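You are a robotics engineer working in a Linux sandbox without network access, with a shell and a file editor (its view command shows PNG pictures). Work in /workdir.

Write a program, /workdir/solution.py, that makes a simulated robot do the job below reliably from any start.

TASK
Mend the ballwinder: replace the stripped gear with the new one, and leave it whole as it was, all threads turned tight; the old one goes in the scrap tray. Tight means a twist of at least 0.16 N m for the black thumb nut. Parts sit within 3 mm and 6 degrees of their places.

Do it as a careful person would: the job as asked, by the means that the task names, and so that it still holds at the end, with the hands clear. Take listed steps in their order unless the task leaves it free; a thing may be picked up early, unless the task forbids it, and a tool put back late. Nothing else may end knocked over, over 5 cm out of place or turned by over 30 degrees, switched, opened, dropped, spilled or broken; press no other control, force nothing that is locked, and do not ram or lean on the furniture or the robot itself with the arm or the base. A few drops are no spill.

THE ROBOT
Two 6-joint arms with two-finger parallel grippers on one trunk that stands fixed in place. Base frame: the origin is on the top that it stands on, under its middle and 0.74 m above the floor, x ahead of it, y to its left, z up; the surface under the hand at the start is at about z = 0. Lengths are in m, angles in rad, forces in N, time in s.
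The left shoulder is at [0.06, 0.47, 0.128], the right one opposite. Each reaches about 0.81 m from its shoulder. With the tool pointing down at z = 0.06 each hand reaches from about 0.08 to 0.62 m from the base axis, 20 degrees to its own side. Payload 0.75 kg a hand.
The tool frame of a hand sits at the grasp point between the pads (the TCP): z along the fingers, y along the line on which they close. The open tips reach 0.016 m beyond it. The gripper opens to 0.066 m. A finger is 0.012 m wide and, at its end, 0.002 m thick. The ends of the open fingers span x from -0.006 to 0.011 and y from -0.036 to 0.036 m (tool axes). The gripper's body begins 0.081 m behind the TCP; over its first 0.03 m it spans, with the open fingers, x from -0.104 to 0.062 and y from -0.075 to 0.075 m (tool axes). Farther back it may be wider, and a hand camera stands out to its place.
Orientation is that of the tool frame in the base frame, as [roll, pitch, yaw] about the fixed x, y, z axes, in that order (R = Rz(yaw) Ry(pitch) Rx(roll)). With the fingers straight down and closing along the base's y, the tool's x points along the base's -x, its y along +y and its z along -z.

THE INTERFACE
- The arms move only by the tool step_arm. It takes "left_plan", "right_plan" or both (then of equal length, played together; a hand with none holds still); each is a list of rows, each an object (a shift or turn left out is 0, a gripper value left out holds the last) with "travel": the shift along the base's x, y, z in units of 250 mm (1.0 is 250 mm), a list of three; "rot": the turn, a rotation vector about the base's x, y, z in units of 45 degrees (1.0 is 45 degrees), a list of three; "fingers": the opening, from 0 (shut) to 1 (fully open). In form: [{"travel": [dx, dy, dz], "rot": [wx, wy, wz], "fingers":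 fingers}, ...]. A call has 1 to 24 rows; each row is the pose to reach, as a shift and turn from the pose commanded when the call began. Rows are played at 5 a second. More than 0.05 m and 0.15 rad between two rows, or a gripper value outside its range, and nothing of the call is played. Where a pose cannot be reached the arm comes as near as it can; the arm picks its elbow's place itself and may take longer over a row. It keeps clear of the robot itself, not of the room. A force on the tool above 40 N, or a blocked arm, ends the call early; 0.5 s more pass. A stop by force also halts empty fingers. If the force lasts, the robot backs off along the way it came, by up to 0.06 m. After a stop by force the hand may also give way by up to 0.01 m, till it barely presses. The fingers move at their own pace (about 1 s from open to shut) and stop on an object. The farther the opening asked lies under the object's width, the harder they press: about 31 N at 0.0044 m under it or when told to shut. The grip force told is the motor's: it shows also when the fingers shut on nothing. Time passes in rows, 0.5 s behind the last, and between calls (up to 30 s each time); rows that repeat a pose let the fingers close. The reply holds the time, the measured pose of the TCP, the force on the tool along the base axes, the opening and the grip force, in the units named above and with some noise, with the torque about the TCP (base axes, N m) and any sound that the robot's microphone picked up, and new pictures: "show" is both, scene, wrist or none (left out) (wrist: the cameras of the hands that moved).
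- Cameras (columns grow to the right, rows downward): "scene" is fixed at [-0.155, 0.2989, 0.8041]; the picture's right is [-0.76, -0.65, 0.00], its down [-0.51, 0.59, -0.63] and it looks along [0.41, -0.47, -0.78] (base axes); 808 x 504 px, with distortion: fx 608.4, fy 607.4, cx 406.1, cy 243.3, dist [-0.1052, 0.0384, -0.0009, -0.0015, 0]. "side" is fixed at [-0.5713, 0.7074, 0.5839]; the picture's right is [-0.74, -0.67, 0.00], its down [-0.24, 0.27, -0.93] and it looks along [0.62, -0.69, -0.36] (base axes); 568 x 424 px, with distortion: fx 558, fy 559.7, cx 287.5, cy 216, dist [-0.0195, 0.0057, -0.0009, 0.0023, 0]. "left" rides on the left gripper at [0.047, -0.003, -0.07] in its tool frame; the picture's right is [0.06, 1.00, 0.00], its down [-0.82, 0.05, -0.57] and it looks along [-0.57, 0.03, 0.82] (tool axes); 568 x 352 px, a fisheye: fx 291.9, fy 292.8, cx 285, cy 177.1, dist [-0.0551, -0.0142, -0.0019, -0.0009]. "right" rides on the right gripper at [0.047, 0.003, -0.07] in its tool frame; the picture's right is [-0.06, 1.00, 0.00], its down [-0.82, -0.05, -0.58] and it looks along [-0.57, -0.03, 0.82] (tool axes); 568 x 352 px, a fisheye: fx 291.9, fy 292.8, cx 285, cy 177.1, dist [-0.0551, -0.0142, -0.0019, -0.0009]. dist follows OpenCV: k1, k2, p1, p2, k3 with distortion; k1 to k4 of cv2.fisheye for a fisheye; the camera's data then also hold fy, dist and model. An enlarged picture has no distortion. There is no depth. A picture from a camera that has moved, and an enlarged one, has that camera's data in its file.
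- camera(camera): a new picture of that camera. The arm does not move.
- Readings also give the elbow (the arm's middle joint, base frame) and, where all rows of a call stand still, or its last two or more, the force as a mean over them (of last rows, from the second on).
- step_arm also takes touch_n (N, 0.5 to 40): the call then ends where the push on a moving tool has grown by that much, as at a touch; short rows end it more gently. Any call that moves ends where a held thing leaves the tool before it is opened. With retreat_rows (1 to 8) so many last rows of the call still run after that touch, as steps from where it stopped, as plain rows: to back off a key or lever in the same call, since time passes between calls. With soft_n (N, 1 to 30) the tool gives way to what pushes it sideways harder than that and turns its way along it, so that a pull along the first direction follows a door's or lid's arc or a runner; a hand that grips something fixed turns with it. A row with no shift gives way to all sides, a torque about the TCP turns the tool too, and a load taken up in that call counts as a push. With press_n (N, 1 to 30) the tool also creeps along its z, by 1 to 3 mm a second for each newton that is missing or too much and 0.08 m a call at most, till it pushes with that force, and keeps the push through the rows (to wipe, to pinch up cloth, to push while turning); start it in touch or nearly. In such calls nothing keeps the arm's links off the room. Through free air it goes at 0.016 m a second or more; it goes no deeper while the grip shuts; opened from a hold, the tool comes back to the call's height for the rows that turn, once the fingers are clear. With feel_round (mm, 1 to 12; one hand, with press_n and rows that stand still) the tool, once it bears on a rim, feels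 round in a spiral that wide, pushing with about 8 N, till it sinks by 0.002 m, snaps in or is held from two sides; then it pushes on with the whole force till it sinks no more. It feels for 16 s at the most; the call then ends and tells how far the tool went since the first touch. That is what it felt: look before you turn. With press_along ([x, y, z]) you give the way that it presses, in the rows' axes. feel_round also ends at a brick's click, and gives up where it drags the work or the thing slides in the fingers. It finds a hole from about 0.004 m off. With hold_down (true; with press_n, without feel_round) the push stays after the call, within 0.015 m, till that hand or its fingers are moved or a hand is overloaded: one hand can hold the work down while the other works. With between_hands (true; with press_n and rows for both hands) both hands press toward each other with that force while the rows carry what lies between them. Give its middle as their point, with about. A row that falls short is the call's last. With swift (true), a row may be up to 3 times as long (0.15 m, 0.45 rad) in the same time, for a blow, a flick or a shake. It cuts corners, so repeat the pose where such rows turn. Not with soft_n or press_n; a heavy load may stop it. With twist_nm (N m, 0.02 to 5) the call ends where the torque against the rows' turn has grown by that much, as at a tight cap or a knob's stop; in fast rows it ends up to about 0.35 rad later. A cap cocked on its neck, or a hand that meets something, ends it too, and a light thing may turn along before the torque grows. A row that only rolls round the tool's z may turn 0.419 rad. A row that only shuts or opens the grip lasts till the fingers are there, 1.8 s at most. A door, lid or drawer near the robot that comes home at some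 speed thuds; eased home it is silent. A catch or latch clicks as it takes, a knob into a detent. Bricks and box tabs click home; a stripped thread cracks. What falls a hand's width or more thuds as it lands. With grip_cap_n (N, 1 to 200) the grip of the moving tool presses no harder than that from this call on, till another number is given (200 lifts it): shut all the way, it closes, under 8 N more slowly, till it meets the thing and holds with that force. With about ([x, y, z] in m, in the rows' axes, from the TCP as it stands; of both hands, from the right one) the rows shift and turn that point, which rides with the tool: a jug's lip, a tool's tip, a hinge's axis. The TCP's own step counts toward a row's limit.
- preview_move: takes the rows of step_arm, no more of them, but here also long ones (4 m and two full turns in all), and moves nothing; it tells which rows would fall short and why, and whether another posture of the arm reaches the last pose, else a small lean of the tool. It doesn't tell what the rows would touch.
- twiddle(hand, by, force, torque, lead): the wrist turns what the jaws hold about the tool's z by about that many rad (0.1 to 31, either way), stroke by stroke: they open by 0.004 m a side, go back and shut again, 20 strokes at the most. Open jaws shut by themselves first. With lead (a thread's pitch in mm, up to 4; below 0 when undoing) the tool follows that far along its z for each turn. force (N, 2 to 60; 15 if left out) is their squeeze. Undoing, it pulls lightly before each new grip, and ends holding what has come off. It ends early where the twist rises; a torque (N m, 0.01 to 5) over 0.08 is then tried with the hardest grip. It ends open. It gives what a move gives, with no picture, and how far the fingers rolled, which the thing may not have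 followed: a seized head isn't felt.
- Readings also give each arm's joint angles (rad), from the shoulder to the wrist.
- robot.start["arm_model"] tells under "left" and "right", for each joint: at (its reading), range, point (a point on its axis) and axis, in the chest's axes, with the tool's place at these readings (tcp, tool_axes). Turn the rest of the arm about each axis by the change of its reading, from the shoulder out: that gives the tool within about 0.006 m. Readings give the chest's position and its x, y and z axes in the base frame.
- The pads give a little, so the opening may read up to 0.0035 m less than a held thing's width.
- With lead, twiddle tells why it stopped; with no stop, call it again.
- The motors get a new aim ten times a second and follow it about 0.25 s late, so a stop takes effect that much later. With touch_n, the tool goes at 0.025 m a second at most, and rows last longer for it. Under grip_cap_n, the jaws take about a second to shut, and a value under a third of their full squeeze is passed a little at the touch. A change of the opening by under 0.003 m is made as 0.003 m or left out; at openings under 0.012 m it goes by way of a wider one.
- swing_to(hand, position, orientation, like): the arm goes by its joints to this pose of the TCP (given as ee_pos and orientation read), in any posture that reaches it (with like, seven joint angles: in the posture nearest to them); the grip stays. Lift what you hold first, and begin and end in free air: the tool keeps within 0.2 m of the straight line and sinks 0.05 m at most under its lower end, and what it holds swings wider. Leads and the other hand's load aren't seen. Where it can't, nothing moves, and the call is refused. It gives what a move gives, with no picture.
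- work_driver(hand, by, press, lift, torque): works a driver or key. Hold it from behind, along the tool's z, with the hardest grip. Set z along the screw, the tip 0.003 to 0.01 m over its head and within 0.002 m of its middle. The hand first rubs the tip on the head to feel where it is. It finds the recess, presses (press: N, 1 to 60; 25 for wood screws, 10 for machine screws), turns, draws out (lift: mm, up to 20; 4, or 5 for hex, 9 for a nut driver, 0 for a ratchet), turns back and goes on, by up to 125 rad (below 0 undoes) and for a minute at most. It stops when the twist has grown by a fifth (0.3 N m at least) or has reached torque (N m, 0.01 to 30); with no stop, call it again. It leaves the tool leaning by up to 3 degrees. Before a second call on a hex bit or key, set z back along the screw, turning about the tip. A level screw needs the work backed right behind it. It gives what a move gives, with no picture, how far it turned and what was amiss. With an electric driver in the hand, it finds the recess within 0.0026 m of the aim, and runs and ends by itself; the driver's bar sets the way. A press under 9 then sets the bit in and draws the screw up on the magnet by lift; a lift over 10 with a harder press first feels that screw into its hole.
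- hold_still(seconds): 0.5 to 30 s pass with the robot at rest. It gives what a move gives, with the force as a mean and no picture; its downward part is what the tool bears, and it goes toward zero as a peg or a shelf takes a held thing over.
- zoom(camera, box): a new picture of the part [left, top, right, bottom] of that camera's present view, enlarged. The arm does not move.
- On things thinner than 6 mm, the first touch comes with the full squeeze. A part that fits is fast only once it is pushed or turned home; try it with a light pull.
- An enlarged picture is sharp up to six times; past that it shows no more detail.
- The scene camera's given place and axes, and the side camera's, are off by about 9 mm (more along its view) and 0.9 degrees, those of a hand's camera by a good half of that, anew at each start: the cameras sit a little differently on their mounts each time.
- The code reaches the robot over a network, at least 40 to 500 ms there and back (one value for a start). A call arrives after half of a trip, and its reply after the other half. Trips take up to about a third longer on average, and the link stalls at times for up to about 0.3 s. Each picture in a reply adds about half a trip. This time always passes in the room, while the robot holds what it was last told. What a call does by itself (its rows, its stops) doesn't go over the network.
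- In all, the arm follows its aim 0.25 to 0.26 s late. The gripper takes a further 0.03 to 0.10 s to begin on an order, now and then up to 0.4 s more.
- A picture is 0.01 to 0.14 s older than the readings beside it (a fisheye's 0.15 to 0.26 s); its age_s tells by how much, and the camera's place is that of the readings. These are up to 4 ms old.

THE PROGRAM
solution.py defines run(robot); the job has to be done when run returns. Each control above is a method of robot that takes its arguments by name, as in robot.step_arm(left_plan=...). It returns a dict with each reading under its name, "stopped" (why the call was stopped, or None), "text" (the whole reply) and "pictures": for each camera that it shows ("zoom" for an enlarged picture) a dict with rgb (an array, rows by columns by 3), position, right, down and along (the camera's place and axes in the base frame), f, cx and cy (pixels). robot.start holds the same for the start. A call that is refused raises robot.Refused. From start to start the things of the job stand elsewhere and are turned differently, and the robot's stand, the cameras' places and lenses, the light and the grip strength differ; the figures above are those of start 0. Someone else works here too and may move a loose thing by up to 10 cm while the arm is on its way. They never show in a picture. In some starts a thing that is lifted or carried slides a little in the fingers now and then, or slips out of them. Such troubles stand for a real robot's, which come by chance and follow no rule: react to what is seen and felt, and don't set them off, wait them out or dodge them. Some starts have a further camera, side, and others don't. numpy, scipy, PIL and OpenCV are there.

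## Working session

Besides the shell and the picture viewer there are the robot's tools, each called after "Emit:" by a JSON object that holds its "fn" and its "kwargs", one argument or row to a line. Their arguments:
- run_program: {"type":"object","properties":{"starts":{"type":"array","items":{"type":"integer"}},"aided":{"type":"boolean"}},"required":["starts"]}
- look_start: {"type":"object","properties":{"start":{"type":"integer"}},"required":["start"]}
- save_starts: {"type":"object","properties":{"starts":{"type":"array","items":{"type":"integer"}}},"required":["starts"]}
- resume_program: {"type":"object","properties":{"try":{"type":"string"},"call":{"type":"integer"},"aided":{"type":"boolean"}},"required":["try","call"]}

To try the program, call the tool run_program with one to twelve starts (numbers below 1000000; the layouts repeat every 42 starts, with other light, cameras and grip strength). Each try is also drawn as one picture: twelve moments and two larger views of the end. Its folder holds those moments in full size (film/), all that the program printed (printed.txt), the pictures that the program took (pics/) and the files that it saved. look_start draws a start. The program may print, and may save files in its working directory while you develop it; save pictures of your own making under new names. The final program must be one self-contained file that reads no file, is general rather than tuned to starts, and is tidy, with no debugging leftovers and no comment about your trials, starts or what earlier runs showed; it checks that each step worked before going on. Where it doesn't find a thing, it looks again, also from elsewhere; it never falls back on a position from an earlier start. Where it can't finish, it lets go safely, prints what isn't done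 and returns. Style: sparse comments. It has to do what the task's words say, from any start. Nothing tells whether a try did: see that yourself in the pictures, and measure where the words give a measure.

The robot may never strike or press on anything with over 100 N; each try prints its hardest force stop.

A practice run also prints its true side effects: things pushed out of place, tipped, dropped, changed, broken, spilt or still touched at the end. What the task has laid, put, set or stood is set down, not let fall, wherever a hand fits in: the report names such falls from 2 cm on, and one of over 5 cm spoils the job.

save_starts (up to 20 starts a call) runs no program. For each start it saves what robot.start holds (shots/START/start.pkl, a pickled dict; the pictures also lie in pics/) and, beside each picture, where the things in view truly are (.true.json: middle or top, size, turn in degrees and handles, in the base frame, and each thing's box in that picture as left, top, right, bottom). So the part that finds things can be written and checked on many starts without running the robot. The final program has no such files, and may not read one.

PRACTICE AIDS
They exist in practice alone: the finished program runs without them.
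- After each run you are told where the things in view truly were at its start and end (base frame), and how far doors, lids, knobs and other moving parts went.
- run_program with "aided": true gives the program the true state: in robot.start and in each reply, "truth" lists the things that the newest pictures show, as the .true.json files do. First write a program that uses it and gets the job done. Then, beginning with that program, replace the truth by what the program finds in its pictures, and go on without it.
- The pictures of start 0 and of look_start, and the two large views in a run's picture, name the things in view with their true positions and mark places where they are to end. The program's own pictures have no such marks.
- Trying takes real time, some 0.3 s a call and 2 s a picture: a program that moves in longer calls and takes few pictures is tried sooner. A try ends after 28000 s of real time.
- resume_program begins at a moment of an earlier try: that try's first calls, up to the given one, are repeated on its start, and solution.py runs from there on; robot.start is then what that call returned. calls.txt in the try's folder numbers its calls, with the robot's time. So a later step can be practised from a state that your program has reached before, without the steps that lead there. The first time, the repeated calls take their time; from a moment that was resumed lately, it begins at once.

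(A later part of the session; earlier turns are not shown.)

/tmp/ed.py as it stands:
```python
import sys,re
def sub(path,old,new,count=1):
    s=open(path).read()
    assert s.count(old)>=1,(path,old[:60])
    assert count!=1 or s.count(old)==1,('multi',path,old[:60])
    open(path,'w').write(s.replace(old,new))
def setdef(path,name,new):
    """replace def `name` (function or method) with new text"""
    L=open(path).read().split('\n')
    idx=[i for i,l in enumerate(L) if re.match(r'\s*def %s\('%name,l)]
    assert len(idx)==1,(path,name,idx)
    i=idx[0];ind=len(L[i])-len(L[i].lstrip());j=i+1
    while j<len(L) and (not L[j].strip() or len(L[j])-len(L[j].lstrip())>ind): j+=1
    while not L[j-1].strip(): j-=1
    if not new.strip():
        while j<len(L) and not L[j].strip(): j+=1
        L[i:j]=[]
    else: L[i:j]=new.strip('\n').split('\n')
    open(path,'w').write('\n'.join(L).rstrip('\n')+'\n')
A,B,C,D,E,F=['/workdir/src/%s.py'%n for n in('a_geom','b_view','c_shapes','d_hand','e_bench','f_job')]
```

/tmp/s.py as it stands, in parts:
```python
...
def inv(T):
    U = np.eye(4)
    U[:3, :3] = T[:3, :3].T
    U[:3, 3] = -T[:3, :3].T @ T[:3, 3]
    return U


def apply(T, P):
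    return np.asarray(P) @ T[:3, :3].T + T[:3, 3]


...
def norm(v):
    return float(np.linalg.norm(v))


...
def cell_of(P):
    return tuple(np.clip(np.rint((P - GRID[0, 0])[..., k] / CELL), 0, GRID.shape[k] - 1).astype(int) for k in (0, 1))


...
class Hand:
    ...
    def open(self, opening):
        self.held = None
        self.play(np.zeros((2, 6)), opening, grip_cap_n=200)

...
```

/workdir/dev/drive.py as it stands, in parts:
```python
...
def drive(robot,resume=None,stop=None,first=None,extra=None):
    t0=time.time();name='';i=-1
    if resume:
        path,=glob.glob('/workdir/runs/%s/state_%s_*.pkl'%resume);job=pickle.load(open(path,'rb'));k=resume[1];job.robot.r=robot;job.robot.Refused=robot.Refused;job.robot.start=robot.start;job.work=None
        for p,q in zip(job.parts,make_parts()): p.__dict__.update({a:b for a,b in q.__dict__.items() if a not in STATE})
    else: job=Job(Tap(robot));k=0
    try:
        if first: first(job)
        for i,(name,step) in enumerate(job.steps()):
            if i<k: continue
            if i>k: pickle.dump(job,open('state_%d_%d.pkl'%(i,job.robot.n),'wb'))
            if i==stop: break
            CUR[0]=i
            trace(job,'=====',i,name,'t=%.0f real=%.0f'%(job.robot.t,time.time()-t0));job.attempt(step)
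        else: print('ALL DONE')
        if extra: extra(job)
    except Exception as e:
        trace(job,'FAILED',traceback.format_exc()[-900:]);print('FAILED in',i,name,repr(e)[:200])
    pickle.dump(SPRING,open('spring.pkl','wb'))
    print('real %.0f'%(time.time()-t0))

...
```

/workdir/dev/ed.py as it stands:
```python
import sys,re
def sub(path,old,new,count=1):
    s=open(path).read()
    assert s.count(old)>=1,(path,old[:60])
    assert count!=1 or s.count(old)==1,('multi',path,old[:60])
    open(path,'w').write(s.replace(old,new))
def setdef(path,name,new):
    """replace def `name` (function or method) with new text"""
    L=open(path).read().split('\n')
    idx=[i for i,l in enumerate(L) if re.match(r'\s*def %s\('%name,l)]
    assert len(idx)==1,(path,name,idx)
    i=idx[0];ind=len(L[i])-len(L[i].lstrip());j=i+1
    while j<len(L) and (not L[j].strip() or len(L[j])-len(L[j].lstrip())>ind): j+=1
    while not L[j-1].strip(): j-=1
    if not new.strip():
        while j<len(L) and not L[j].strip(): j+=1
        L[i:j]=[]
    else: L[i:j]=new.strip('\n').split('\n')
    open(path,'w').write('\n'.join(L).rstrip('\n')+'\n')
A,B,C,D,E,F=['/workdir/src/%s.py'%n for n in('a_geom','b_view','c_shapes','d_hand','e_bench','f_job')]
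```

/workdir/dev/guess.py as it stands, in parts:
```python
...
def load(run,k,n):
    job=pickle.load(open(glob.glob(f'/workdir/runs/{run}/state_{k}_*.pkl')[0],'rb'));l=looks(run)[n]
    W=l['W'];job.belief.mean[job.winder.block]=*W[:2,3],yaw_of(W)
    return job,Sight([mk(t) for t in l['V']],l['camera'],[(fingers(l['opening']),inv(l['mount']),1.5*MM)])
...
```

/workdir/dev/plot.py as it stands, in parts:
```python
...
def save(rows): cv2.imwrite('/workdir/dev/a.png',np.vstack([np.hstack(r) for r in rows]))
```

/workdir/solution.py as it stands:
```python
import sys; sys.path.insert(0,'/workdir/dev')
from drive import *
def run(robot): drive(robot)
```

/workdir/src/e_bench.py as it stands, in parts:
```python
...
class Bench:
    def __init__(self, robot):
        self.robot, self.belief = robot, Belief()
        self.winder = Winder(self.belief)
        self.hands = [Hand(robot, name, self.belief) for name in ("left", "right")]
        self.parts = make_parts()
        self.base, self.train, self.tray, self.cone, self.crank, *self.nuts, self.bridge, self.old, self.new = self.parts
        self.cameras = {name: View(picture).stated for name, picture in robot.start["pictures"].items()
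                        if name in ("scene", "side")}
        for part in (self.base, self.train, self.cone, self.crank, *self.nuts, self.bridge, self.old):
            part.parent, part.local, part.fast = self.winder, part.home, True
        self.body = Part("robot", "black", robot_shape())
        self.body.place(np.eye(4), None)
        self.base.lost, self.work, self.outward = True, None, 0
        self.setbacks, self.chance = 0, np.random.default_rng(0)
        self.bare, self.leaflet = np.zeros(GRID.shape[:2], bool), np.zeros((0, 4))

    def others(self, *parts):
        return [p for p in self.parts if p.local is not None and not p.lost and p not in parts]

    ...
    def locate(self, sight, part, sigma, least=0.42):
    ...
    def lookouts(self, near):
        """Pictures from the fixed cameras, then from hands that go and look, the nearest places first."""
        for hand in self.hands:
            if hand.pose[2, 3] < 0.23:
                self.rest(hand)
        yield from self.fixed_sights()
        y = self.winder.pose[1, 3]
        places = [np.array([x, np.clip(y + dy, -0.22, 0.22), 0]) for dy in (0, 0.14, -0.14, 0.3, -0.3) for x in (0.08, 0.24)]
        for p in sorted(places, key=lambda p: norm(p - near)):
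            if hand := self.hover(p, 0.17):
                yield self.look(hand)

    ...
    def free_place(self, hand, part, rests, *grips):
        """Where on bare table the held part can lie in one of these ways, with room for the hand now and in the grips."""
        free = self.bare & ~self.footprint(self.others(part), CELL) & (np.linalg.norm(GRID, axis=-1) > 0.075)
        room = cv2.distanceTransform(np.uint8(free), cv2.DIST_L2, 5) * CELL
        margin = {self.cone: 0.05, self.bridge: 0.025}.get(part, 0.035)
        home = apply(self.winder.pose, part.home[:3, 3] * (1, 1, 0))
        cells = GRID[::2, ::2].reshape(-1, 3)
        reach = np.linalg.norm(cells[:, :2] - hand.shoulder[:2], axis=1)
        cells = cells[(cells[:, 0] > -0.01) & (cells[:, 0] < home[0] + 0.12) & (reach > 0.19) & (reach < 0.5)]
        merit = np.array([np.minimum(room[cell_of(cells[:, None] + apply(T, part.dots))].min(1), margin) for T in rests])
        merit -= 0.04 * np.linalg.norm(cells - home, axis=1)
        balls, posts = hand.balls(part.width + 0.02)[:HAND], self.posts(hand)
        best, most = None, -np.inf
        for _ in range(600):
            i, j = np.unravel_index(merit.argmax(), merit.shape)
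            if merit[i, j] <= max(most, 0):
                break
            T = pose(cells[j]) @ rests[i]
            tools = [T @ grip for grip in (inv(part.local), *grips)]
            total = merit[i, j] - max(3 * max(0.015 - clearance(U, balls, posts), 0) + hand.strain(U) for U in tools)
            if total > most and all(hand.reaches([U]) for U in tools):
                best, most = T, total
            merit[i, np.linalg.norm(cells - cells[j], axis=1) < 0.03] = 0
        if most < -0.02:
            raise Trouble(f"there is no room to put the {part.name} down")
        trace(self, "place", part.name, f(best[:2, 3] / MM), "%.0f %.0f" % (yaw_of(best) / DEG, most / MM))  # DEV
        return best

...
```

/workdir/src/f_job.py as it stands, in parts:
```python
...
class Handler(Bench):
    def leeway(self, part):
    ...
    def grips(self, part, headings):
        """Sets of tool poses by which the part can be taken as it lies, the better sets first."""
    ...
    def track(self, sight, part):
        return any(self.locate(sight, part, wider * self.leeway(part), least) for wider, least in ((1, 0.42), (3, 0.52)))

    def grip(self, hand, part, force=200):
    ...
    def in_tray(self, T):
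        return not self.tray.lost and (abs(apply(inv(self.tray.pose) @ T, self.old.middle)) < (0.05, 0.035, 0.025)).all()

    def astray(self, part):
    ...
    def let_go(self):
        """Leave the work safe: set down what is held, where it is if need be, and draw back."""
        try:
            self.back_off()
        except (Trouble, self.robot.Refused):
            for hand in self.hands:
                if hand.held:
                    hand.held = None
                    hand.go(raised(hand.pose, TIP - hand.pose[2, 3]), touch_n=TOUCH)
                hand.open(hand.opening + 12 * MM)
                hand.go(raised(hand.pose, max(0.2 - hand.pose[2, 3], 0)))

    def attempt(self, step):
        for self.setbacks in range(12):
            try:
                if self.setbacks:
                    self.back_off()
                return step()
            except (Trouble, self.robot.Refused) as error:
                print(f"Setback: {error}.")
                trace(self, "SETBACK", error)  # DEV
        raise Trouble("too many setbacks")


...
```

```bash
cd /workdir; grep -H "SETBACK\|GONE\|out of reach\|TIPS" runs/050_*/trace.txt | cut -c1-200; grep -h "SNAP" runs/050_*/trace.txt | awk '{print $3,$4,$5}' | sort | uniq -c | tr '\n' ';'; echo; for r in runs/050_*; do grep -c LANDED $r/trace.txt; done | tr '\n' ' '; cat src/c_shapes.py; ls runs/050_start126/film runs/050_start126/pics | tail -n 30
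```

```text
      2 SNAP True h=-0.1;      2 SNAP True h=-0.3;      1 SNAP True h=-0.4;      1 SNAP True h=-0.7;      1 SNAP True h=-0.8;      1 SNAP True h=-0.9;      1 SNAP True h=-1.0;      1 SNAP True h=-1.1;      1 SNAP True h=-1.3;      1 SNAP True h=-1.4;      1 SNAP True h=-1.5;      1 SNAP True h=-1.7;      2 SNAP True h=0.1;      2 SNAP True h=0.2;      1 SNAP True h=0.3;      1 SNAP True h=0.8;      1 SNAP True h=1.1;      2 SNAP True h=1.2;      1 SNAP True h=1.7;
7 7 6 7 7 7 6 6 7 7 6 6 from b_view import *  # BUILD


def disc(z0, z1, r, x=0, y=0):
    return [(x + r * np.cos(a), y + r * np.sin(a), z) for z in (z0, z1) for a in np.arange(20) * np.pi / 10]


def fingers(opening):
    shape = Shape(1.0)
    for side in (1, -1):
        flip = np.array([1, side, 1])
        root = np.array([0, opening / MM / 2, 0])
        shape.line(*(root + [(14.95, 14.83, -14.05), (9.05, 1.56, 15.95), (9.05, -0.02, 15.95),
                             (-0.72, -0.15, 15.6), (-22.89, 6.07, -44.4)]) * flip)
        shape.solid((root + [(9.05, 0, 15.95), (9.05, 1.5, 15.95), (-0.7, -0.1, 15.6), (-0.7, 1.5, 15.6),
                             (22.7, 32.3, -54), (22.7, 7.3, -54), (-26.3, 7.2, -54), (-26.3, 32, -54)]) * flip)
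        shape.solid((root + [(x, y, z) for x in (12, 28) for y in (6, 26) for z in (-38, -62)]) * flip)
        shape.solid((root + [(x, y, z) for x in (-26, 0, 24) for y in (7, 20, 36, 70) for z in (-54, -70)]) * flip)
    return shape


def robot_shape():
    """The trunk's pole and the feet of the arms."""
    shape = Shape().solid(disc(0, 60, 47)).solid(disc(60, 100, 37))
    for z in range(0, 500, 50):
        shape.solid(disc(z + 90, z + 91, 22, -0.28 * z) + disc(z + 140, z + 141, 22, -0.28 * (z + 50)))
    for y in (-470, 470):
        shape.solid(disc(0, 20, 110, 60, y) + disc(20, 130, 60, 60, y)).solid(disc(0, 45, 65, -90, y))
    return shape


def find_mount(views, opening, stated):
    """The hand camera's true pose in the tool frame, from the outline of the fingers."""
    shape, view = fingers(opening), views[0]
    P, D = shape.points[::3], shape.tangents[::3]
    inward = 5 * edge_pixels(view, inv(stated), P, D)[1] * np.sign(P[:, 1:2])
    shifts = np.mgrid[-18:19:2, -16:17:2, -24:25:3].reshape(3, -1).T * MM
    uv = view.project(apply(inv(stated), P - shifts[:, None]))
    contrast = np.clip(view.sample("dark", uv + inward) - view.sample("dark", uv - inward), -0.7, 0.7)
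    x, _, score = fit(views, lambda x: [(shape, inv(moved(stated, x)))],
                      np.r_[shifts[contrast.mean(1).argmax()], 0, 0, 0],
                      [6 * MM] * 3 + [0.35 * DEG] * 3, reaches=(10, 6, 4, 2, 2))
    return moved(stated, x) if score > 0.6 else None


# ---------------------------------------------------------------- parts

class Part:
    """A thing whose origin is on its axis at its foot, and which rides on a parent: a hand, the winder or none.

    In mm: home is its seat on the winder (along, up), tips the height of the fingertips on it, entry the height
    over the seat at which it meets its pins, lead how far beyond them it then seems from the hand's camera,
    and handle where it is held when it has fallen over.
    tilts are the ways it can lie on the table, in degrees about x and y, the upright one first.
    """

    def __init__(self, name, tone, shape, width=0, home=(0, 0), tips=0, entry=0, lead=-0.7, handle=(0, 0, 0),
                 tilts=((0, 0),), headings=None):
        self.name, self.tone, self.shape, self.tilts, self.headings = name, tone, shape, tilts, headings
        self.width, self.tips, self.entry, self.lead = np.array([width, tips, entry, lead]) * MM
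        self.home, self.handle = flat(home[0] * MM, 0, home[1] * MM), np.array(handle) * MM
        self.corners = np.vstack([corners for corners, _ in shape.solids])
        self.middle = (self.corners.min(0) + self.corners.max(0)) / 2
        self.dots = np.r_[self.corners[::3], shape.points[::8]]
        self.parent, self.local = None, None
        self.lost = self.fast = False
        self.parked = True

    @property
    def pose(self):
        return self.parent.pose @ self.local if self.parent else self.local

    @property
    def centre(self):
        return apply(self.pose, self.middle)

    @property
    def top(self):
        return apply(self.pose, self.corners)[:, 2].max()

    def place(self, T, parent):
        self.parent, self.local = parent, inv(parent.pose) @ T if parent else T

    def sunk(self, T):
        return apply(T, self.corners)[:, 2].min() < -9 * MM

    def lying(self, T):
        """The pose turned like T in which the part rests on the table at the origin."""
        return pose(-np.r_[apply(T, self.middle)[:2], apply(T, self.corners)[:, 2].min()]) @ T

    def rests(self, tilt):
        T = self.lying(pose(w=np.r_[tilt, 0] * DEG))
        count = 48 if np.ptp(self.corners[:, 0]) > 0.2 else 24
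        return [turn @ T for turn in spins(count if self.headings or tilt[0] % 180 else 1)]


class Winder:
    def __init__(self, belief):
        self.belief, self.block = belief, belief.add([10 * MM, 10 * MM, 2 * DEG])

    @property
    def pose(self):
        x, y, yaw = self.belief.mean[self.block]
        return flat(x, y, 0, yaw)


def base_shape():
    shape = Shape(2).box(-118, 118, -46, 46, 0, 3.2).box(-116.3, 116.3, -44.5, 44.5, 3.2, 16.6)
    for x in (-100, 100):
        shape.drum(17, 39, 7.8, x=x).drum(39, 57, 2.8, x=x, rims=(1,))
    return shape.solid(disc(17, 47, 4, 9)).ring(47, 3, 9)


def train_shape():
    shape = Shape()
    for x, top, r in ((-47, 28, 38), (-47, 63, 4.5), (41, 28, 14), (41, 63, 3.5)):
        shape.solid(disc(17, top, r, x))
    return shape


def gear_shape():
    shape = Shape(1).drum(10, 20, 9, rims=(1,)).ring(0, 4.3).ring(20, 4.3).solid(disc(0, 10, 21))
    for turn in range(0, 360, 18):
        for z in (0, 10):
            shape.line(*[(r * np.cos((turn + a) * DEG), r * np.sin((turn + a) * DEG), z)
                         for a, r in ((-6.7, 17.5), (-1.9, 22), (1.9, 22), (6.7, 17.5))])
    return shape


def bridge_shape():
    shape = Shape().box(-114, 114, -14, 14, 0, 6)
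    for x, r in ((-100, 3.55), (-47, 6.5), (9, 4.65), (41, 5.6), (100, 3.55)):
        shape.ring(6, r, x)
    return shape


def crank_shape():
    shape = Shape(1).drum(0, 20.4, 9.9).drum(20.7, 46.3, 8.3, y=-44)
    for x in (-7, 7):
        shape.line((x, -7, 20.7), (x, -50, 20.7)).line((x, -7, 16), (x, -50, 16))
    return shape.solid([(x, y, z) for x in (-7, 7) for y in (0, -25, -50) for z in (16, 20.7)])


def make_parts():
    cone = Shape().drum(0, 13, 19.2, rims=(0,)).drum(13, 18, 24.2).drum(18, 89, 16.2, 12.7, rims=(1,))
    nut = dict(shape=Shape(1).drum(0, 3.6, 7, rims=(0,)).drum(3.6, 14.6, 12.2).ring(0, 3.25).ring(14.6, 3.25),
               width=23, tips=4.5, entry=12, handle=(0, 0, 9), tilts=[(0, 0), (90, 0), (180, 0)])
    gear = dict(shape=gear_shape(), width=38, home=(9, 18), tips=3, entry=29, handle=(0, 0, 5),
                tilts=[(0, 0), (90, 0), (138, 0), (180, 0)])
    return [Part("base", "green", base_shape(), 92, headings=[0]),
            Part("gear train", "black", train_shape()),
            Part("tray", "blue", Shape(3).box(-60, 60, -45, 45, 0, 25), 90, headings=[0]),
            Part("cone", "pale", cone, 26, (41, 49), 66, 14, 0.7, (0, 0, 52), [(0, 0), (100, 0)]),
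            Part("crank", "red", crank_shape(), 19, (-47, 49), 4, 14, 0, (0, -44, 36),
                 [(22, 0), (0, 90), (0, -90), (-145, 0)], [-90]),
            Part("nut by the crank", "black", home=(-100, 45), **nut),
            Part("nut by the cone", "black", home=(100, 45), **nut),
            Part("bridge", "pale", bridge_shape(), 27, (0, 39), 0.5, 24, headings=[0, 180]),
            Part("stripped gear", "yellow", **gear),
            Part("new gear", "pale", **gear)]
953_zoom.json
953_zoom.png
957_right.json
957_right.png
958_zoom.json
958_zoom.png
961_right.json
961_right.png
962_zoom.json
962_zoom.png
965_right.json
965_right.png
966_zoom.json
966_zoom.png
970_right.json
970_right.png
971_zoom.json
971_zoom.png
975_right.json
975_right.png
976_zoom.json
976_zoom.png
978_right.json
978_right.png
979_zoom.json
979_zoom.png
984_right.json
984_right.png
985_zoom.json
985_zoom.png
```

```bash
cd /workdir && ls runs/050_start126/pics | sort -n | grep png | awk -F_ '$1>=20 && $1<=100' | tr '\n' ' '; echo; ls runs/050_start126/pics | sort -n | grep png | tail -n 20 | tr '\n' ' '; python3 - <<'E'
import json,glob
for t in json.load(open(sorted(glob.glob('/workdir/shots/*/pics/*scene.true.json'))[0])):
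    print(t)
E
```

```text
025_left.png 026_zoom.png 034_right.png 035_zoom.png 038_scene.png 043_left.png 044_zoom.png 056_right.png 057_zoom.png 062_right.png 063_zoom.png 068_right.png 069_zoom.png 097_right.png 098_zoom.png 
1227_zoom.png 1233_right.png 1234_zoom.png 1238_right.png 1239_zoom.png 1244_right.png 1245_zoom.png 1253_right.png 1254_zoom.png 1259_right.png 1260_zoom.png 1263_right.png 1264_zoom.png 1276_right.png 1277_zoom.png 1283_right.png 1284_zoom.png 1288_right.png 1289_zoom.png 1293_scene.png time_s
things
```

View /workdir/runs/050_start126/film.png

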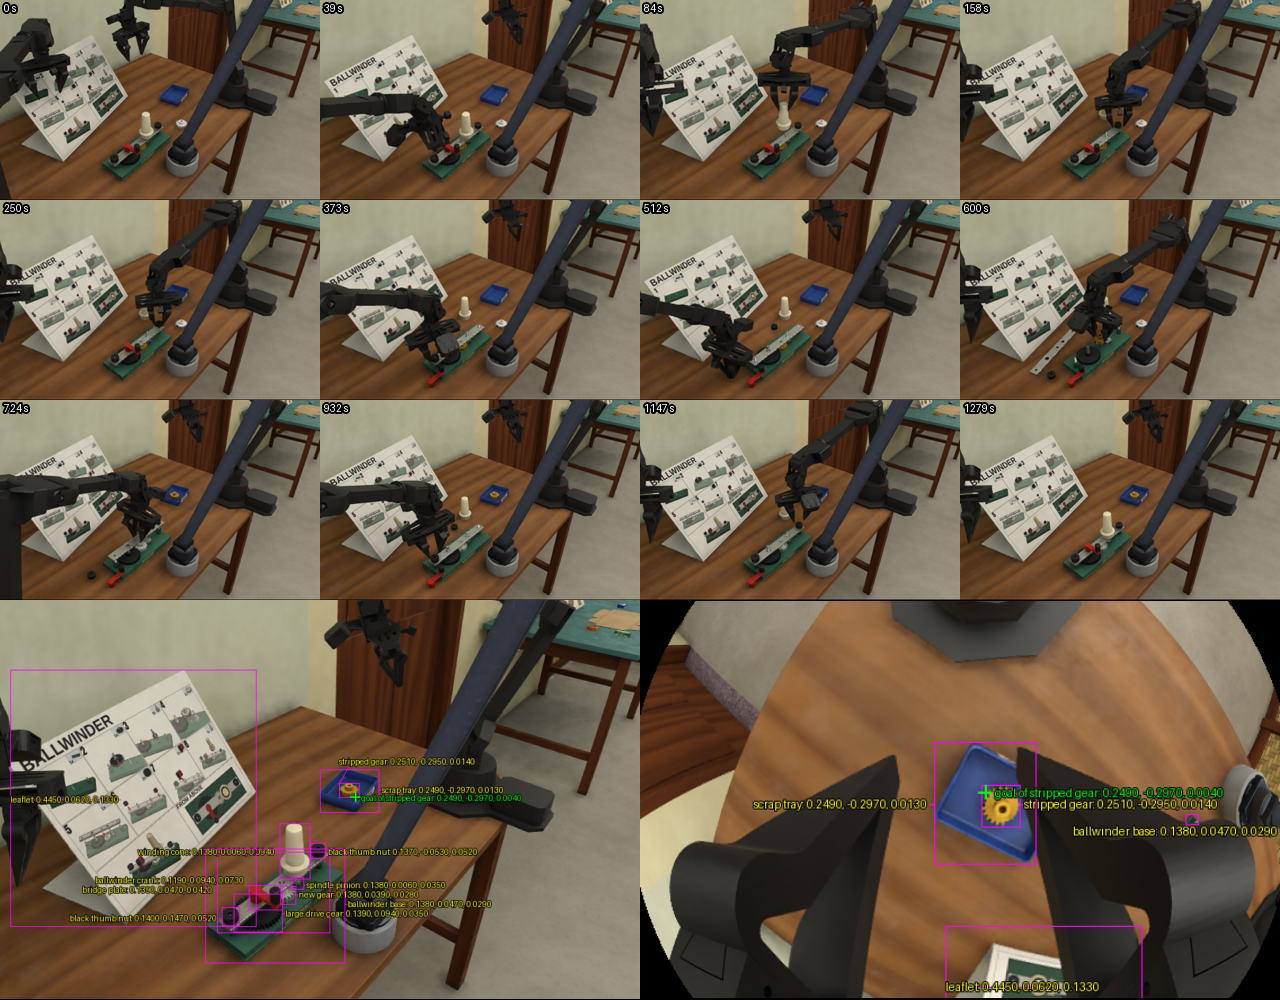

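```bash
cd /workdir && python3 - <<'E'
from PIL import Image
fs=['035_zoom','057_zoom','044_zoom','1245_zoom','1277_zoom','1289_zoom']
ims=[Image.open(f'/workdir/runs/050_start126/pics/{f}.png').resize((420,420)) for f in fs]
W=Image.new('RGB',(1260,840))
for i,m in enumerate(ims): W.paste(m,(420*(i%3),420*(i//3)))
W.save('/workdir/dev/a.png')
E
```

```text
(no output)
```

View /workdir/dev/a.png

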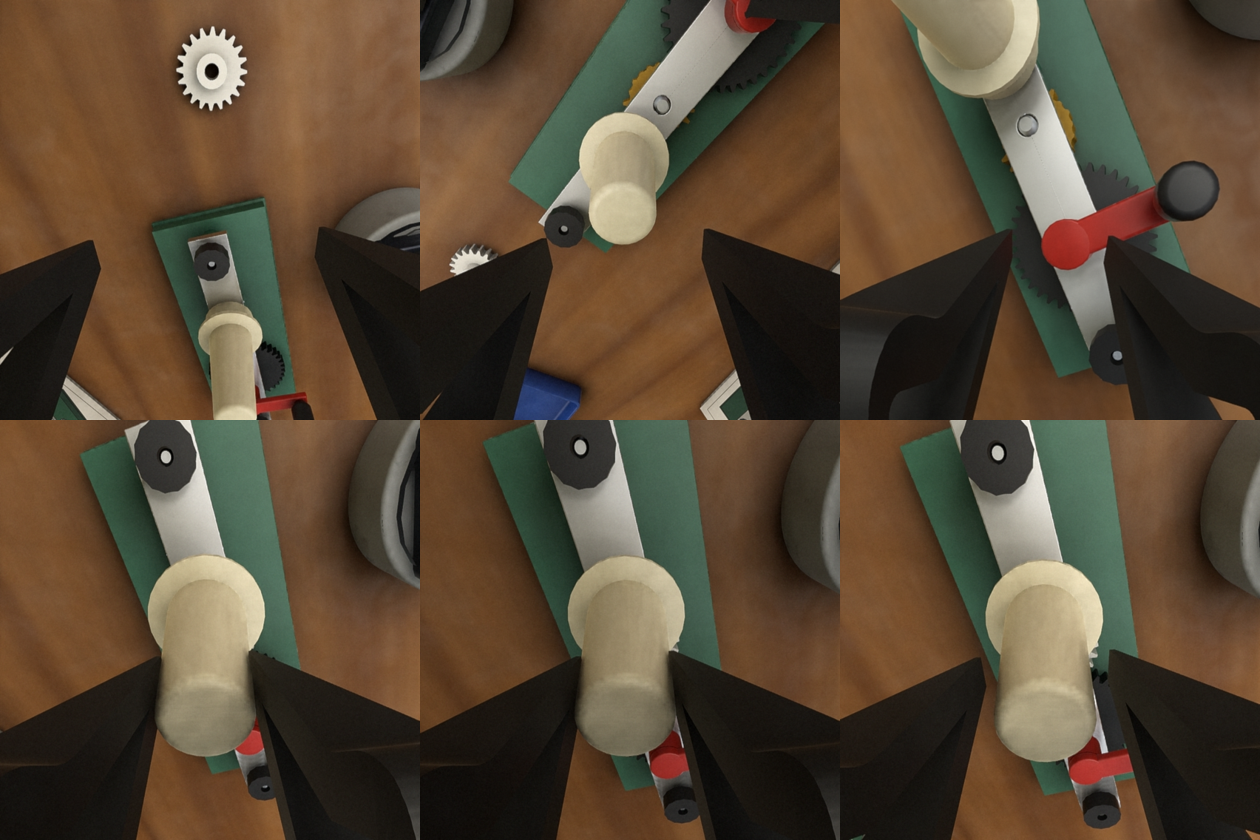

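```bash
cd /workdir && python3 dev/build.py /tmp/s.py && head -n 20 /tmp/s.py && cat src/b_view.py; awk 'length>120{print FILENAME": "FNR": "length}' /tmp/s.py
```

```text
unused globals set()
1846 lines; longest 125
"""Mends the ballwinder: takes it apart, swaps the stripped gear for the new one and puts it together again.

Things are found by fitting their shapes to the pictures. The winder also serves as the mark by which
each hand learns how far it truly is from where its readings put it.
"""
from itertools import chain

import cv2
import numpy as np
from scipy.linalg import block_diag
from scipy.spatial import ConvexHull
from scipy.spatial.transform import Rotation

MM = 1e-3
DEG = np.pi / 180


# ---------------------------------------------------------------- poses

def pose(p=(0, 0, 0), w=(0, 0, 0)):
from a_geom import *  # BUILD


# ---------------------------------------------------------------- pictures

class View:
    """A picture with its lens; points are given in the camera's frame."""

    def __init__(self, picture):
        self.rgb = picture["rgb"].astype(np.float32)
        self.f = np.array([picture["f"], picture.get("fy") or picture["f"]])
        self.centre = np.array([picture["cx"], picture["cy"]])
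        self.dist = picture.get("dist")
        self.fisheye = picture.get("model") == "fisheye"
        self.stated = pose(picture["position"],
                           rotvec(np.c_[picture["right"], picture["down"], picture["along"]]))
        lit = np.ones(self.rgb.shape[:2], np.uint8)
        if self.fisheye:
            v, u = np.indices(lit.shape)
            lit[np.hypot(u - self.centre[0], v - self.centre[1]) > 0.49 * lit.shape[1]] = 0
        lit = cv2.erode(lit, np.ones((5, 5), np.uint8), borderValue=0)
        self.maps = {"lit": lit.astype(np.float32)}

    def project(self, P):
        x, y, z = np.moveaxis(np.asarray(P, float), -1, 0)
        if self.fisheye:
            r = np.hypot(x, y) + 1e-12
            t = np.minimum(np.arctan2(r, z), 1.35)
            scale = t * np.polyval([*self.dist[::-1], 1], t * t) / r
            x, y = x * scale, y * scale
        else:
            z = np.maximum(z, 0.3 * np.hypot(x, y) + 1e-6)
            x, y = x / z, y / z
            if self.dist is not None:
                k1, k2, p1, p2, k3 = self.dist
                r2 = np.minimum(x * x + y * y, 1.2)
                scale = np.polyval([k3, k2, k1, 1], r2)
                x, y = (x * scale + 2 * p1 * x * y + p2 * (r2 + 2 * x * x),
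                        y * scale + 2 * p2 * x * y + p1 * (r2 + 2 * y * y))
        return np.stack([x, y], -1) * self.f + self.centre

    def map(self, name):
        if name not in self.maps:
            self.maps[name] = TONES[name](self).astype(np.float32)
        return self.maps[name]

    def edge_distances(self):
        """Distance to the nearest edge, for each of eight edge directions."""
        if "edges" not in self.maps:
            root = cv2.GaussianBlur(np.sqrt(self.rgb + 10), (0, 0), 0.9)
            gx, gy = (cv2.Sobel(root, cv2.CV_32F, *d) * 25 for d in ((1, 0), (0, 1)))
            channel = (gx * gx + gy * gy).argmax(-1)[..., None]
            gx, gy = (np.take_along_axis(g, channel, -1)[..., 0] for g in (gx, gy))
            edge = cv2.Canny(gx.astype(np.int16), gy.astype(np.int16), 30, 60, L2gradient=True) * self.maps["lit"] > 0
            angle = np.arctan2(gy, gx)
            self.maps["edges"] = np.array([
                cv2.distanceTransform(np.uint8(~edge | (abs(wrap(angle - k * np.pi / 8, np.pi)) > 0.4)),
                                      cv2.DIST_L2, 3) for k in range(8)])
        return self.maps["edges"]

    def sample(self, name, uv):
        return sample(self.map(name), uv)

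    def shows(self, uv):
        return self.sample("lit", uv) > 0.99


def sample(image, uv):
    count = uv[..., 0].size
    grid = np.zeros((-(-count // 1000) * 1000 or 1000, 2), np.float32)
    grid[:count] = uv.reshape(-1, 2)
    out = cv2.remap(image, grid.reshape(-1, 1000, 2), None, cv2.INTER_LINEAR, borderMode=cv2.BORDER_REPLICATE)
    return out.reshape(len(grid), -1)[:count].reshape(uv.shape[:-1] + image.shape[2:])


def ramp(x, zero, one):
    return np.clip((x - zero) / (one - zero), 0, 1)


def ratio(view, i, j):
    return view.map("log")[..., i] - view.map("log")[..., j]


def warmth(view):
    """Whether red outweighs green about as much as on the table's wood, whatever the colour cast."""
    warm = ratio(view, 0, 1)
    wood = (abs(warm - 0.38) < 0.18) & (abs(ratio(view, 1, 2) - warm) < 0.3) & (view.map("tone")[..., 0] > 70)
    return ramp(warm - np.percentile(np.r_[warm[wood], 0.35], 75), -0.19, -0.13)


def lightness(view):
    """Logarithm of each channel against the green of the table's wood."""
    wood = view.map("wood") > 0.5
    return view.map("log") - np.median(view.map("log")[wood | ~wood.any(), 1])


TONES = {
    "tone": lambda v: cv2.GaussianBlur(v.rgb, (0, 0), 0.7),
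    "log": lambda v: np.log(v.map("tone") + 8),
    "dark": lambda v: -np.log(v.map("tone").max(-1) + 15),
    "red": lambda v: ramp(ratio(v, 0, 1) - ratio(v, 1, 2), 0.45, 0.7),
    "yellow": lambda v: ramp(ratio(v, 1, 2) - ratio(v, 0, 1), 0.45, 0.75) * ramp(ratio(v, 0, 1), 0.0, 0.1),
    "green": lambda v: ramp(ratio(v, 1, 0), 0.0, 0.2) * ramp(ratio(v, 1, 2), -0.25, -0.1),
    "blue": lambda v: ramp(ratio(v, 2, 0), 0.25, 0.5) * ramp(ratio(v, 2, 1), 0.1, 0.3),
    "warm": warmth,
    "wood": lambda v: v.map("warm") * (1 - v.map("red")) * (1 - v.map("yellow")),
    "plain": lambda v: (1 - v.map("warm")) * (1 - v.map("green")) * (1 - v.map("blue")),
    "pale": lambda v: v.map("plain") * ramp(lightness(v)[..., 1], -0.3, 0.1),
    "dim": lambda v: ramp(lightness(v).max(-1), 0.05, -0.35) * (1 - v.map("green")) * (1 - v.map("blue")),
    "black": lambda v: np.maximum(v.map("dim"), v.map("plain")),  # it may glare
}


# ---------------------------------------------------------------- shapes

class Shape:
    """Convex solids and their edges; sizes are given in mm."""

    def __init__(self, step=1.5):
        self.step = step
        self.points, self.tangents = np.zeros((0, 3)), np.zeros((0, 3))
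        self.solids, self.drums = [], []

    def add(self, P, tangent):
        self.points = np.r_[self.points, P * MM]
        self.tangents = np.r_[self.tangents, np.broadcast_to(tangent, P.shape)]
        return self

    def spread(self, length):
        n = max(int(length / self.step + 0.37), 2)
        return (np.arange(n)[:, None] + 0.5) / n

    def line(self, *corners):
        for a, b in zip(np.array(corners[:-1], float), np.array(corners[1:], float)):
            self.add(a + (b - a) * self.spread(norm(b - a)), (b - a) / norm(b - a))
        return self

    def ring(self, z, r, x=0, y=0):
        t = 2 * np.pi * self.spread(max(2 * np.pi * r, 24 * self.step))
        return self.add(np.c_[x + r * np.cos(t), y + r * np.sin(t), z + 0 * t],
                        np.c_[-np.sin(t), np.cos(t), 0 * t])

    def solid(self, corners):
        corners = np.array(corners, float) * MM
        planes = np.unique(ConvexHull(corners).equations.round(6), axis=0)
        self.solids.append((corners, planes))
        return self

    def box(self, x0, x1, y0, y1, z0, z1):
        loop = [(x0, y0), (x1, y0), (x1, y1), (x0, y1), (x0, y0)]
        for z in (z0, z1):
            self.line(*[(*c, z) for c in loop])
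        for c in loop[:4]:
            self.line((*c, z0), (*c, z1))
        return self.solid([(*c, z) for c in loop[:4] for z in (z0, z1)])

    def drum(self, z0, z1, r0, r1=None, x=0, y=0, rims=(0, 1)):
        ends = (z0, r0), (z1, r1 or r0)
        for i in rims:
            self.ring(*ends[i], x, y)
        t = self.spread(z1 - z0)
        self.drums.append((np.array([x, y]) * MM, (ends[0] + np.subtract(*ends[::-1]) * t) * MM,
                           (ends[1][1] - r0) / (z1 - z0)))
        turn = np.arange(20) * np.pi / 10
        return self.solid([(x + r * np.cos(a), y + r * np.sin(a), z) for z, r in ends for a in turn])

    def edges(self, eye):
        """Edge points and their directions, with the drums' outlines as seen from eye."""
        points, tangents = [self.points], [self.tangents]
        for centre, zr, slope in self.drums:
            d = eye[:2] - centre
            cosine = (zr[0, 1] + slope * (eye[2] - zr[0, 0])) / (norm(d) + 1e-9)
            if abs(cosine) < 0.95:
                for a in np.arctan2(d[1], d[0]) + np.array([-1, 1]) * np.arccos(cosine):
                    u = np.array([np.cos(a), np.sin(a)])
                    points.append(np.c_[centre + zr[:, 1:] * u, zr[:, 0]])
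                    tangents.append(np.tile([*slope * u, 1], (len(zr), 1)))
        return np.vstack(points), np.vstack(tangents)

    def hides(self, eye, P, grow):
        hidden = np.zeros(len(P), bool)
        for _, planes in self.solids:
            start = planes[:, :3] @ eye + planes[:, 3] - grow
            rate = (P - eye) @ planes[:, :3].T + 1e-15
            t = -start / rate
            enter = np.where(rate < 0, t, 0).max(1, initial=0)
            hidden |= enter < np.where(rate > 0, t, 1).min(1, initial=1)
        return hidden


def visible_edges(shape, T, screens):
    """The edges of a shape at T (camera frame) that neither it nor the screens hide."""
    eye = inv(T)[:3, 3]
    P, D = shape.edges(eye)
    seen = ~shape.hides(eye, P, -0.15 * MM)
    P, D = P[seen], D[seen]
    for screen, S, grow in screens:
        S = inv(S)
        seen = ~screen.hides(S[:3, 3], apply(S @ T, P), grow)
        P, D = P[seen], D[seen]
    return P, D


def edge_pixels(view, T, P, D):
    uv = view.project(apply(T, P))
    along = view.project(apply(T, P + 0.2 * MM * D)) - uv
    along /= np.linalg.norm(along, axis=-1, keepdims=True) + 1e-12
    return uv, along[..., ::-1] * (1, -1)


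def find_edges(view, uv, normal, reach, least=0.35):
    """Offset along each normal to the best edge within reach, and its weight."""
    steps = np.arange(-reach - 1.5, reach + 1.6, 0.5)
    across = uv[:, None] + steps[:, None] * normal[:, None]
    side = normal[:, None, ::-1] * (1, -1)
    profile = sum(view.sample("tone", across + k * side) for k in (-1, 0, 1)) / 3
    profile /= 2 * np.sqrt(profile.mean((1, 2), keepdims=True) + 10)
    g = np.linalg.norm(profile[:, 4:] - profile[:, :-4], axis=-1) * view.shows(across[:, 2:-2])
    before, here, after = g[:, :-2], g[:, 1:-1], g[:, 2:]
    offsets = steps[3:-3]
    peaks = np.where((here >= before) & (here > after) & (here > least), here, 0)
    best = (np.sqrt(peaks) * np.exp(-(offsets / reach) ** 2)).argmax(1)
    a, b, c, peak = (m[np.arange(len(uv)), best] for m in (before, here, after, peaks))
    fine = np.clip(0.25 * (a - c) / np.minimum(a - 2 * b + c, -1e-6), -0.25, 0.25)
    return offsets[best] + fine, np.clip(peak / (4 * least), 0, 1)


def firmness(sigma):
    return np.linalg.inv(sigma) if np.ndim(sigma) == 2 else np.diag(np.array(sigma, float) ** -2)


def seek(view, layout, sigma, screens=()):
    """Random search, ever finer, for the place where the shapes' edges meet the picture's."""
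    rng = np.random.default_rng(0)
    x = np.zeros(len(sigma))
    items = layout(x)
    nudged = [layout(x + d) for d in np.eye(len(x)) * 1e-5]
    found = []
    for i, (shape, T) in enumerate(items):
        P, D = visible_edges(shape, T, [*screens, *[(s, S, 0.0) for s, S in items[:i] + items[i + 1:]]])
        uv, normal = edge_pixels(view, T, P, D)
        J = np.stack([view.project(apply(n[i][1], P)) - uv for n in nudged], -1) * 1e5
        seen = view.shows(uv)
        found.append((uv[seen], normal[seen], J[seen]))
    uv, normal, J = (np.concatenate(m) for m in zip(*found))
    if len(uv) < 10:
        return x
    way = np.round(np.arctan2(normal[:, 1], normal[:, 0]) * 8 / np.pi).astype(int) % 8
    share = np.bincount(way)[way] ** -0.7
    used = rng.choice(len(uv), min(len(uv), 300), False, share / share.sum())
    uv, way, J = uv[used], way[used], J[used].reshape(-1, len(x))
    distances, prior, motion = view.edge_distances(), firmness(sigma), J.T @ J / len(uv)
    limit = np.array(distances.shape[:0:-1]) - 1
    spread = np.sqrt(np.trace(np.linalg.solve(prior, motion)))
    best = np.zeros((1, len(x)))
    for stage, scale in enumerate(np.geomspace(max(spread / 2.5, 1.5), 0.5, 7)):
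        cover = np.linalg.inv(prior + motion / scale ** 2 if stage else prior / 1.5)
        tries = rng.multivariate_normal(0 * x, cover, 800 if stage else 2500, check_valid="ignore")
        tries = np.r_[best, tries + best[np.arange(len(tries)) % len(best)]]
        at = np.clip(np.rint(uv + (tries @ J.T).reshape(len(tries), -1, 2)), 0, limit).astype(int)
        cost = np.minimum(distances[way, at[..., 1], at[..., 0]] / (1.5 * scale + 1.5), 1).mean(1)
        cost += 0.002 * ((tries @ prior) * tries).sum(1)
        best = tries[cost.argsort()[:max(60 >> stage, 8)]]
    return best[0]


def fit(views, layout, x, sigma, screens=(), reaches=(4, 3, 2, 2)):
    """Fit x so that the shapes of layout(x) lie on the pictures' edges.

    Gives x, its covariance, and the share of edge points matched in the worst direction.
    """
    x = np.array(x, float)
    prior = firmness(sigma)
    for reach in reaches:
        items = layout(x)
        nudged = [layout(x + d) for d in np.eye(len(x)) * 1e-5]
        rows = [np.zeros((0, len(x) + 4))]
        for i, (shape, T) in enumerate(items):
            others = [(s, S, 0.0) for s, S in items[:i] + items[i + 1:]]
            all_P, all_D = visible_edges(shape, T, [*screens, *others])
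            for view in views:
                uv, normal = edge_pixels(view, T, all_P, all_D)
                seen = view.shows(uv)
                if seen.any():
                    P, uv, normal = all_P[seen], uv[seen], normal[seen]
                    J = [((view.project(apply(n[i][1], P)) - uv) * normal).sum(1) * 1e5 for n in nudged]
                    offset, weight = find_edges(view, uv, normal, reach)
                    rows.append(np.c_[np.transpose(J), offset, weight, normal])
        rows = np.vstack(rows)
        J, offset, weight, normal = rows[:, :-4], rows[:, -4], rows[:, -3], rows[:, -2:]
        step = np.zeros(len(x))
        for scale in np.geomspace(reach, max(reach / 5, 0.5), 6):
            w = 0.25 * weight / (1 + ((offset - J @ step) / scale) ** 2) ** 2
            H = J.T @ (J * w[:, None]) + prior
            step = np.linalg.solve(H, J.T @ (w * offset) - prior @ x)
        x += step
    matched = normal[(weight > 0) & (abs(offset - J @ step) < 1.25)]
    shares = np.linalg.eigvals(np.linalg.solve(normal.T @ normal + np.eye(2), matched.T @ matched))
    return x, np.linalg.inv(H), shares.real.min()


def outline(view, items, size=None, origin=(0, 0)):
    mask = np.zeros(size or view.rgb.shape[:2], np.uint8)
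    for shape, T, *_ in items:
        for corners, _ in shape.solids:
            P = apply(T, corners)
            if (P[:, 2] > 0.35 * np.linalg.norm(P, axis=1)).any():
                uv = view.project(P[P[:, 2] > 0]) - origin
                cv2.fillConvexPoly(mask, cv2.convexHull(np.int32(uv * 16)), 1, shift=4)
    return mask


def grown(mask, pixels):
    return cv2.dilate(mask, cv2.getStructuringElement(cv2.MORPH_ELLIPSE, (2 * pixels + 1,) * 2))


CELL = 4 * MM
GRID = np.moveaxis(np.mgrid[-0.2:0.6:CELL, -0.52:0.52:CELL, 0:1][..., 0], 0, -1)


def cell_of(P):
    return tuple(np.clip(np.rint((P - GRID[0, 0])[..., k] / CELL), 0, GRID.shape[k] - 1).astype(int) for k in (0, 1))


class Sight:
    """Pictures from one place, and the shapes that stand in their way."""

    def __init__(self, views, camera, screens=()):
        self.views, self.view, self.camera, self.screens = views, views[0], camera, list(screens)

    def pixels(self, P):
        return self.view.project(apply(inv(self.camera), P))

    def hiding(self, parts):
        return self.screens + [(p.shape, inv(self.camera) @ p.pose, 0.0) for p in parts]

    def open_pixels(self, parts=()):
        return self.view.map("lit") * (1 - grown(outline(self.view, self.hiding(parts)), 2))

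    def plan(self, tone):
        """A tone as it lies on the table."""
        return sample(self.view.map(tone) * self.open_pixels(), self.pixels(GRID))

    def share(self, tone, part, T, others=()):
        """How much of the part's outline at T has this tone; a sliver of it counts for little."""
        whole = outline(self.view, [(part.shape, inv(self.camera) @ T)])
        seen = whole * self.open_pixels([p for p in others if p.pose[2, 3] > T[2, 3] + 3 * MM])
        return (seen * self.view.map(tone)).sum() / max(seen.sum() + 30, 0.3 * whole.sum())

    def spot(self, part, rests, others, near=None, within=1.0):
        """Poses at which the part's outline encloses its colour, best first, with their contrast."""
        known = self.open_pixels(others)
        image = (self.view.map(part.tone) - 0.5 * self.view.map("wood")) * known
        middle = np.mean([apply(T, part.middle) for T in rests], 0) * (0, 0, 1)
        plan = sample(image, self.pixels(GRID + middle))
        scale = part.width / CELL / 3
        blobs = cv2.GaussianBlur(plan, (0, 0), scale) - cv2.GaussianBlur(plan, (0, 0), 2.5 * scale)
        blobs *= cv2.GaussianBlur(np.maximum(plan, 0), (0, 0), scale)
        if near is not None:
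            blobs *= np.linalg.norm(GRID[..., :2] - near[:2], axis=-1) < within
        blobs *= blobs == grown(blobs, int(3 * scale))
        found = []
        for cell in np.argsort(-blobs, None)[:min(6, (blobs > 0.02).sum())]:
            seed = GRID.reshape(-1, 3)[cell]
            tries = [pose((seed - apply(T, part.middle)) * (1, 1, 0)) @ T for T in rests]
            tries = sorted((self.slide(part, T, image, known) for T in tries), key=lambda m: -m[0])
            found += [self.slide(part, T, image, known) for _, T in tries[:4]]
        return sorted(found, key=lambda m: -m[0])

    def slide(self, part, T, image, known):
        uv = self.pixels(apply(T, part.corners))
        low, span = np.int32(uv.min(0)), np.int32(np.ptp(uv, axis=0)) + 2
        rim, reach = int(2 + 0.15 * span.min()), int(0.6 * span.max())
        if span.max() > 600:
            return 0.0, T
        inside = outline(self.view, [(part.shape, inv(self.camera) @ T)], tuple(span[::-1] + 2 * rim), low - rim)
        shift = np.c_[np.eye(2), rim + reach - low]
        crops = [cv2.warpAffine(m, shift, (span + 2 * (rim + reach)).tolist()) for m in (image, known)]
        contrast = 0
        for sign, mask in ((1, inside), (-1, grown(inside, rim) - inside)):
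            total, seen = (cv2.matchTemplate(m, np.float32(mask / max(mask.sum(), 1)), cv2.TM_CCORR) for m in crops)
            contrast += sign * total / np.maximum(seen, 0.7)
        _, best, _, at = cv2.minMaxLoc(contrast)
        here, *beside = self.pixels(apply(T, part.middle) + np.eye(3, k=-1) * MM)
        step = np.linalg.lstsq(np.transpose(beside - here), np.subtract(at, reach), rcond=None)[0] * MM
        return best, pose((*step, 0)) @ T

    def match(self, part, T, sigma, others, frame=None):
        """Refine a pose on the part's edges; sigma is in the axes of frame. Gives the score and the pose."""
        frame = T if frame is None else frame
        to_camera, local, screens = inv(self.camera) @ frame, inv(frame) @ T, self.hiding(others)
        layout = lambda x: [(part.shape, to_camera @ pose(x[:3], x[3:]) @ local)]
        x, _, score = fit(self.views, layout, seek(self.view, layout, sigma, screens), sigma, screens)
        return score, frame @ pose(x[:3], x[3:]) @ local
/tmp/s.py: 922: 121
/tmp/s.py: 1041: 125
/tmp/s.py: 1169: 122
/tmp/s.py: 1177: 121
/tmp/s.py: 1392: 121
/tmp/s.py: 1516: 121
```

```bash
cd /workdir && python3 - <<'E'
import sys; sys.path.insert(0,'dev')
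from ed import *
sub(E,'''        self.base, self.train, self.tray, self.cone, self.crank, *self.nuts, self.bridge, self.old, self.new = self.parts
''','''        (self.base, self.train, self.tray, self.cone, self.crank, *self.nuts,
         self.bridge, self.old, self.new) = self.parts
''')
sub(E,'''        places = [np.array([x, np.clip(y + dy, -0.22, 0.22), 0]) for dy in (0, 0.14, -0.14, 0.3, -0.3) for x in (0.08, 0.24)]
''','''        places = [np.array([x, np.clip(y + dy, -0.22, 0.22), 0])
                  for dy in (0, 0.14, -0.14, 0.3, -0.3) for x in (0.08, 0.24)]
''')
sub(E,'"""Where on bare table the held part can lie in one of these ways, with room for the hand now and in the grips."""',
      '"""Where on bare table the held part can lie in one of these ways, with room for this grip and the others."""')
sub(E,'''        merit = np.array([np.minimum(room[cell_of(cells[:, None] + apply(T, part.dots))].min(1), margin) for T in rests])
        merit -= 0.04 * np.linalg.norm(cells - home, axis=1)
''','''        merit = np.minimum([room[cell_of(cells[:, None] + apply(T, part.dots))].min(1) for T in rests], margin)
        merit -= 0.04 * np.linalg.norm(cells - home, axis=1)
''')
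sub(F,'''        return any(self.locate(sight, part, wider * self.leeway(part), least) for wider, least in ((1, 0.42), (3, 0.52)))
''','''        return self.locate(sight, part, self.leeway(part)) or self.locate(sight, part, 3 * self.leeway(part), 0.52)
''')
sub(F,'''        return not self.tray.lost and (abs(apply(inv(self.tray.pose) @ T, self.old.middle)) < (0.05, 0.035, 0.025)).all()
''','''        offset = apply(inv(self.tray.pose) @ T, self.old.middle)
        return not self.tray.lost and (abs(offset) < (0.05, 0.035, 0.025)).all()
''')
sub(F,'''        except (Trouble, self.robot.Refused):
''','''        except self.mishaps:
''')
sub(F,'except (Trouble, self.robot.Refused) as error:','except self.mishaps as error:')
sub(E,'''        self.setbacks, self.chance = 0, np.random.default_rng(0)
''','''        self.mishaps = Trouble, robot.Refused, ValueError, cv2.error
        self.setbacks, self.chance = 0, np.random.default_rng(0)
''')
sub('/workdir/dev/drive.py',"if i>k: pickle.dump(job,open('state_%d_%d.pkl'%(i,job.robot.n),'wb'))","job.mishaps=None\n            if i>k: pickle.dump(job,open('state_%d_%d.pkl'%(i,job.robot.n),'wb'))\n            job.mishaps=Trouble,robot.Refused")
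E
python3 dev/build.py && grep -n "DEV\|BUILD\|trace\|open(" solution.py | grep -v "hand.open\|def open"; grep -c "#" solution.py; rm -rf runs/04*/pics
```

```text
unused globals set()
1850 lines; longest 120
344:    spread = np.sqrt(np.trace(np.linalg.solve(prior, motion)))
12
```

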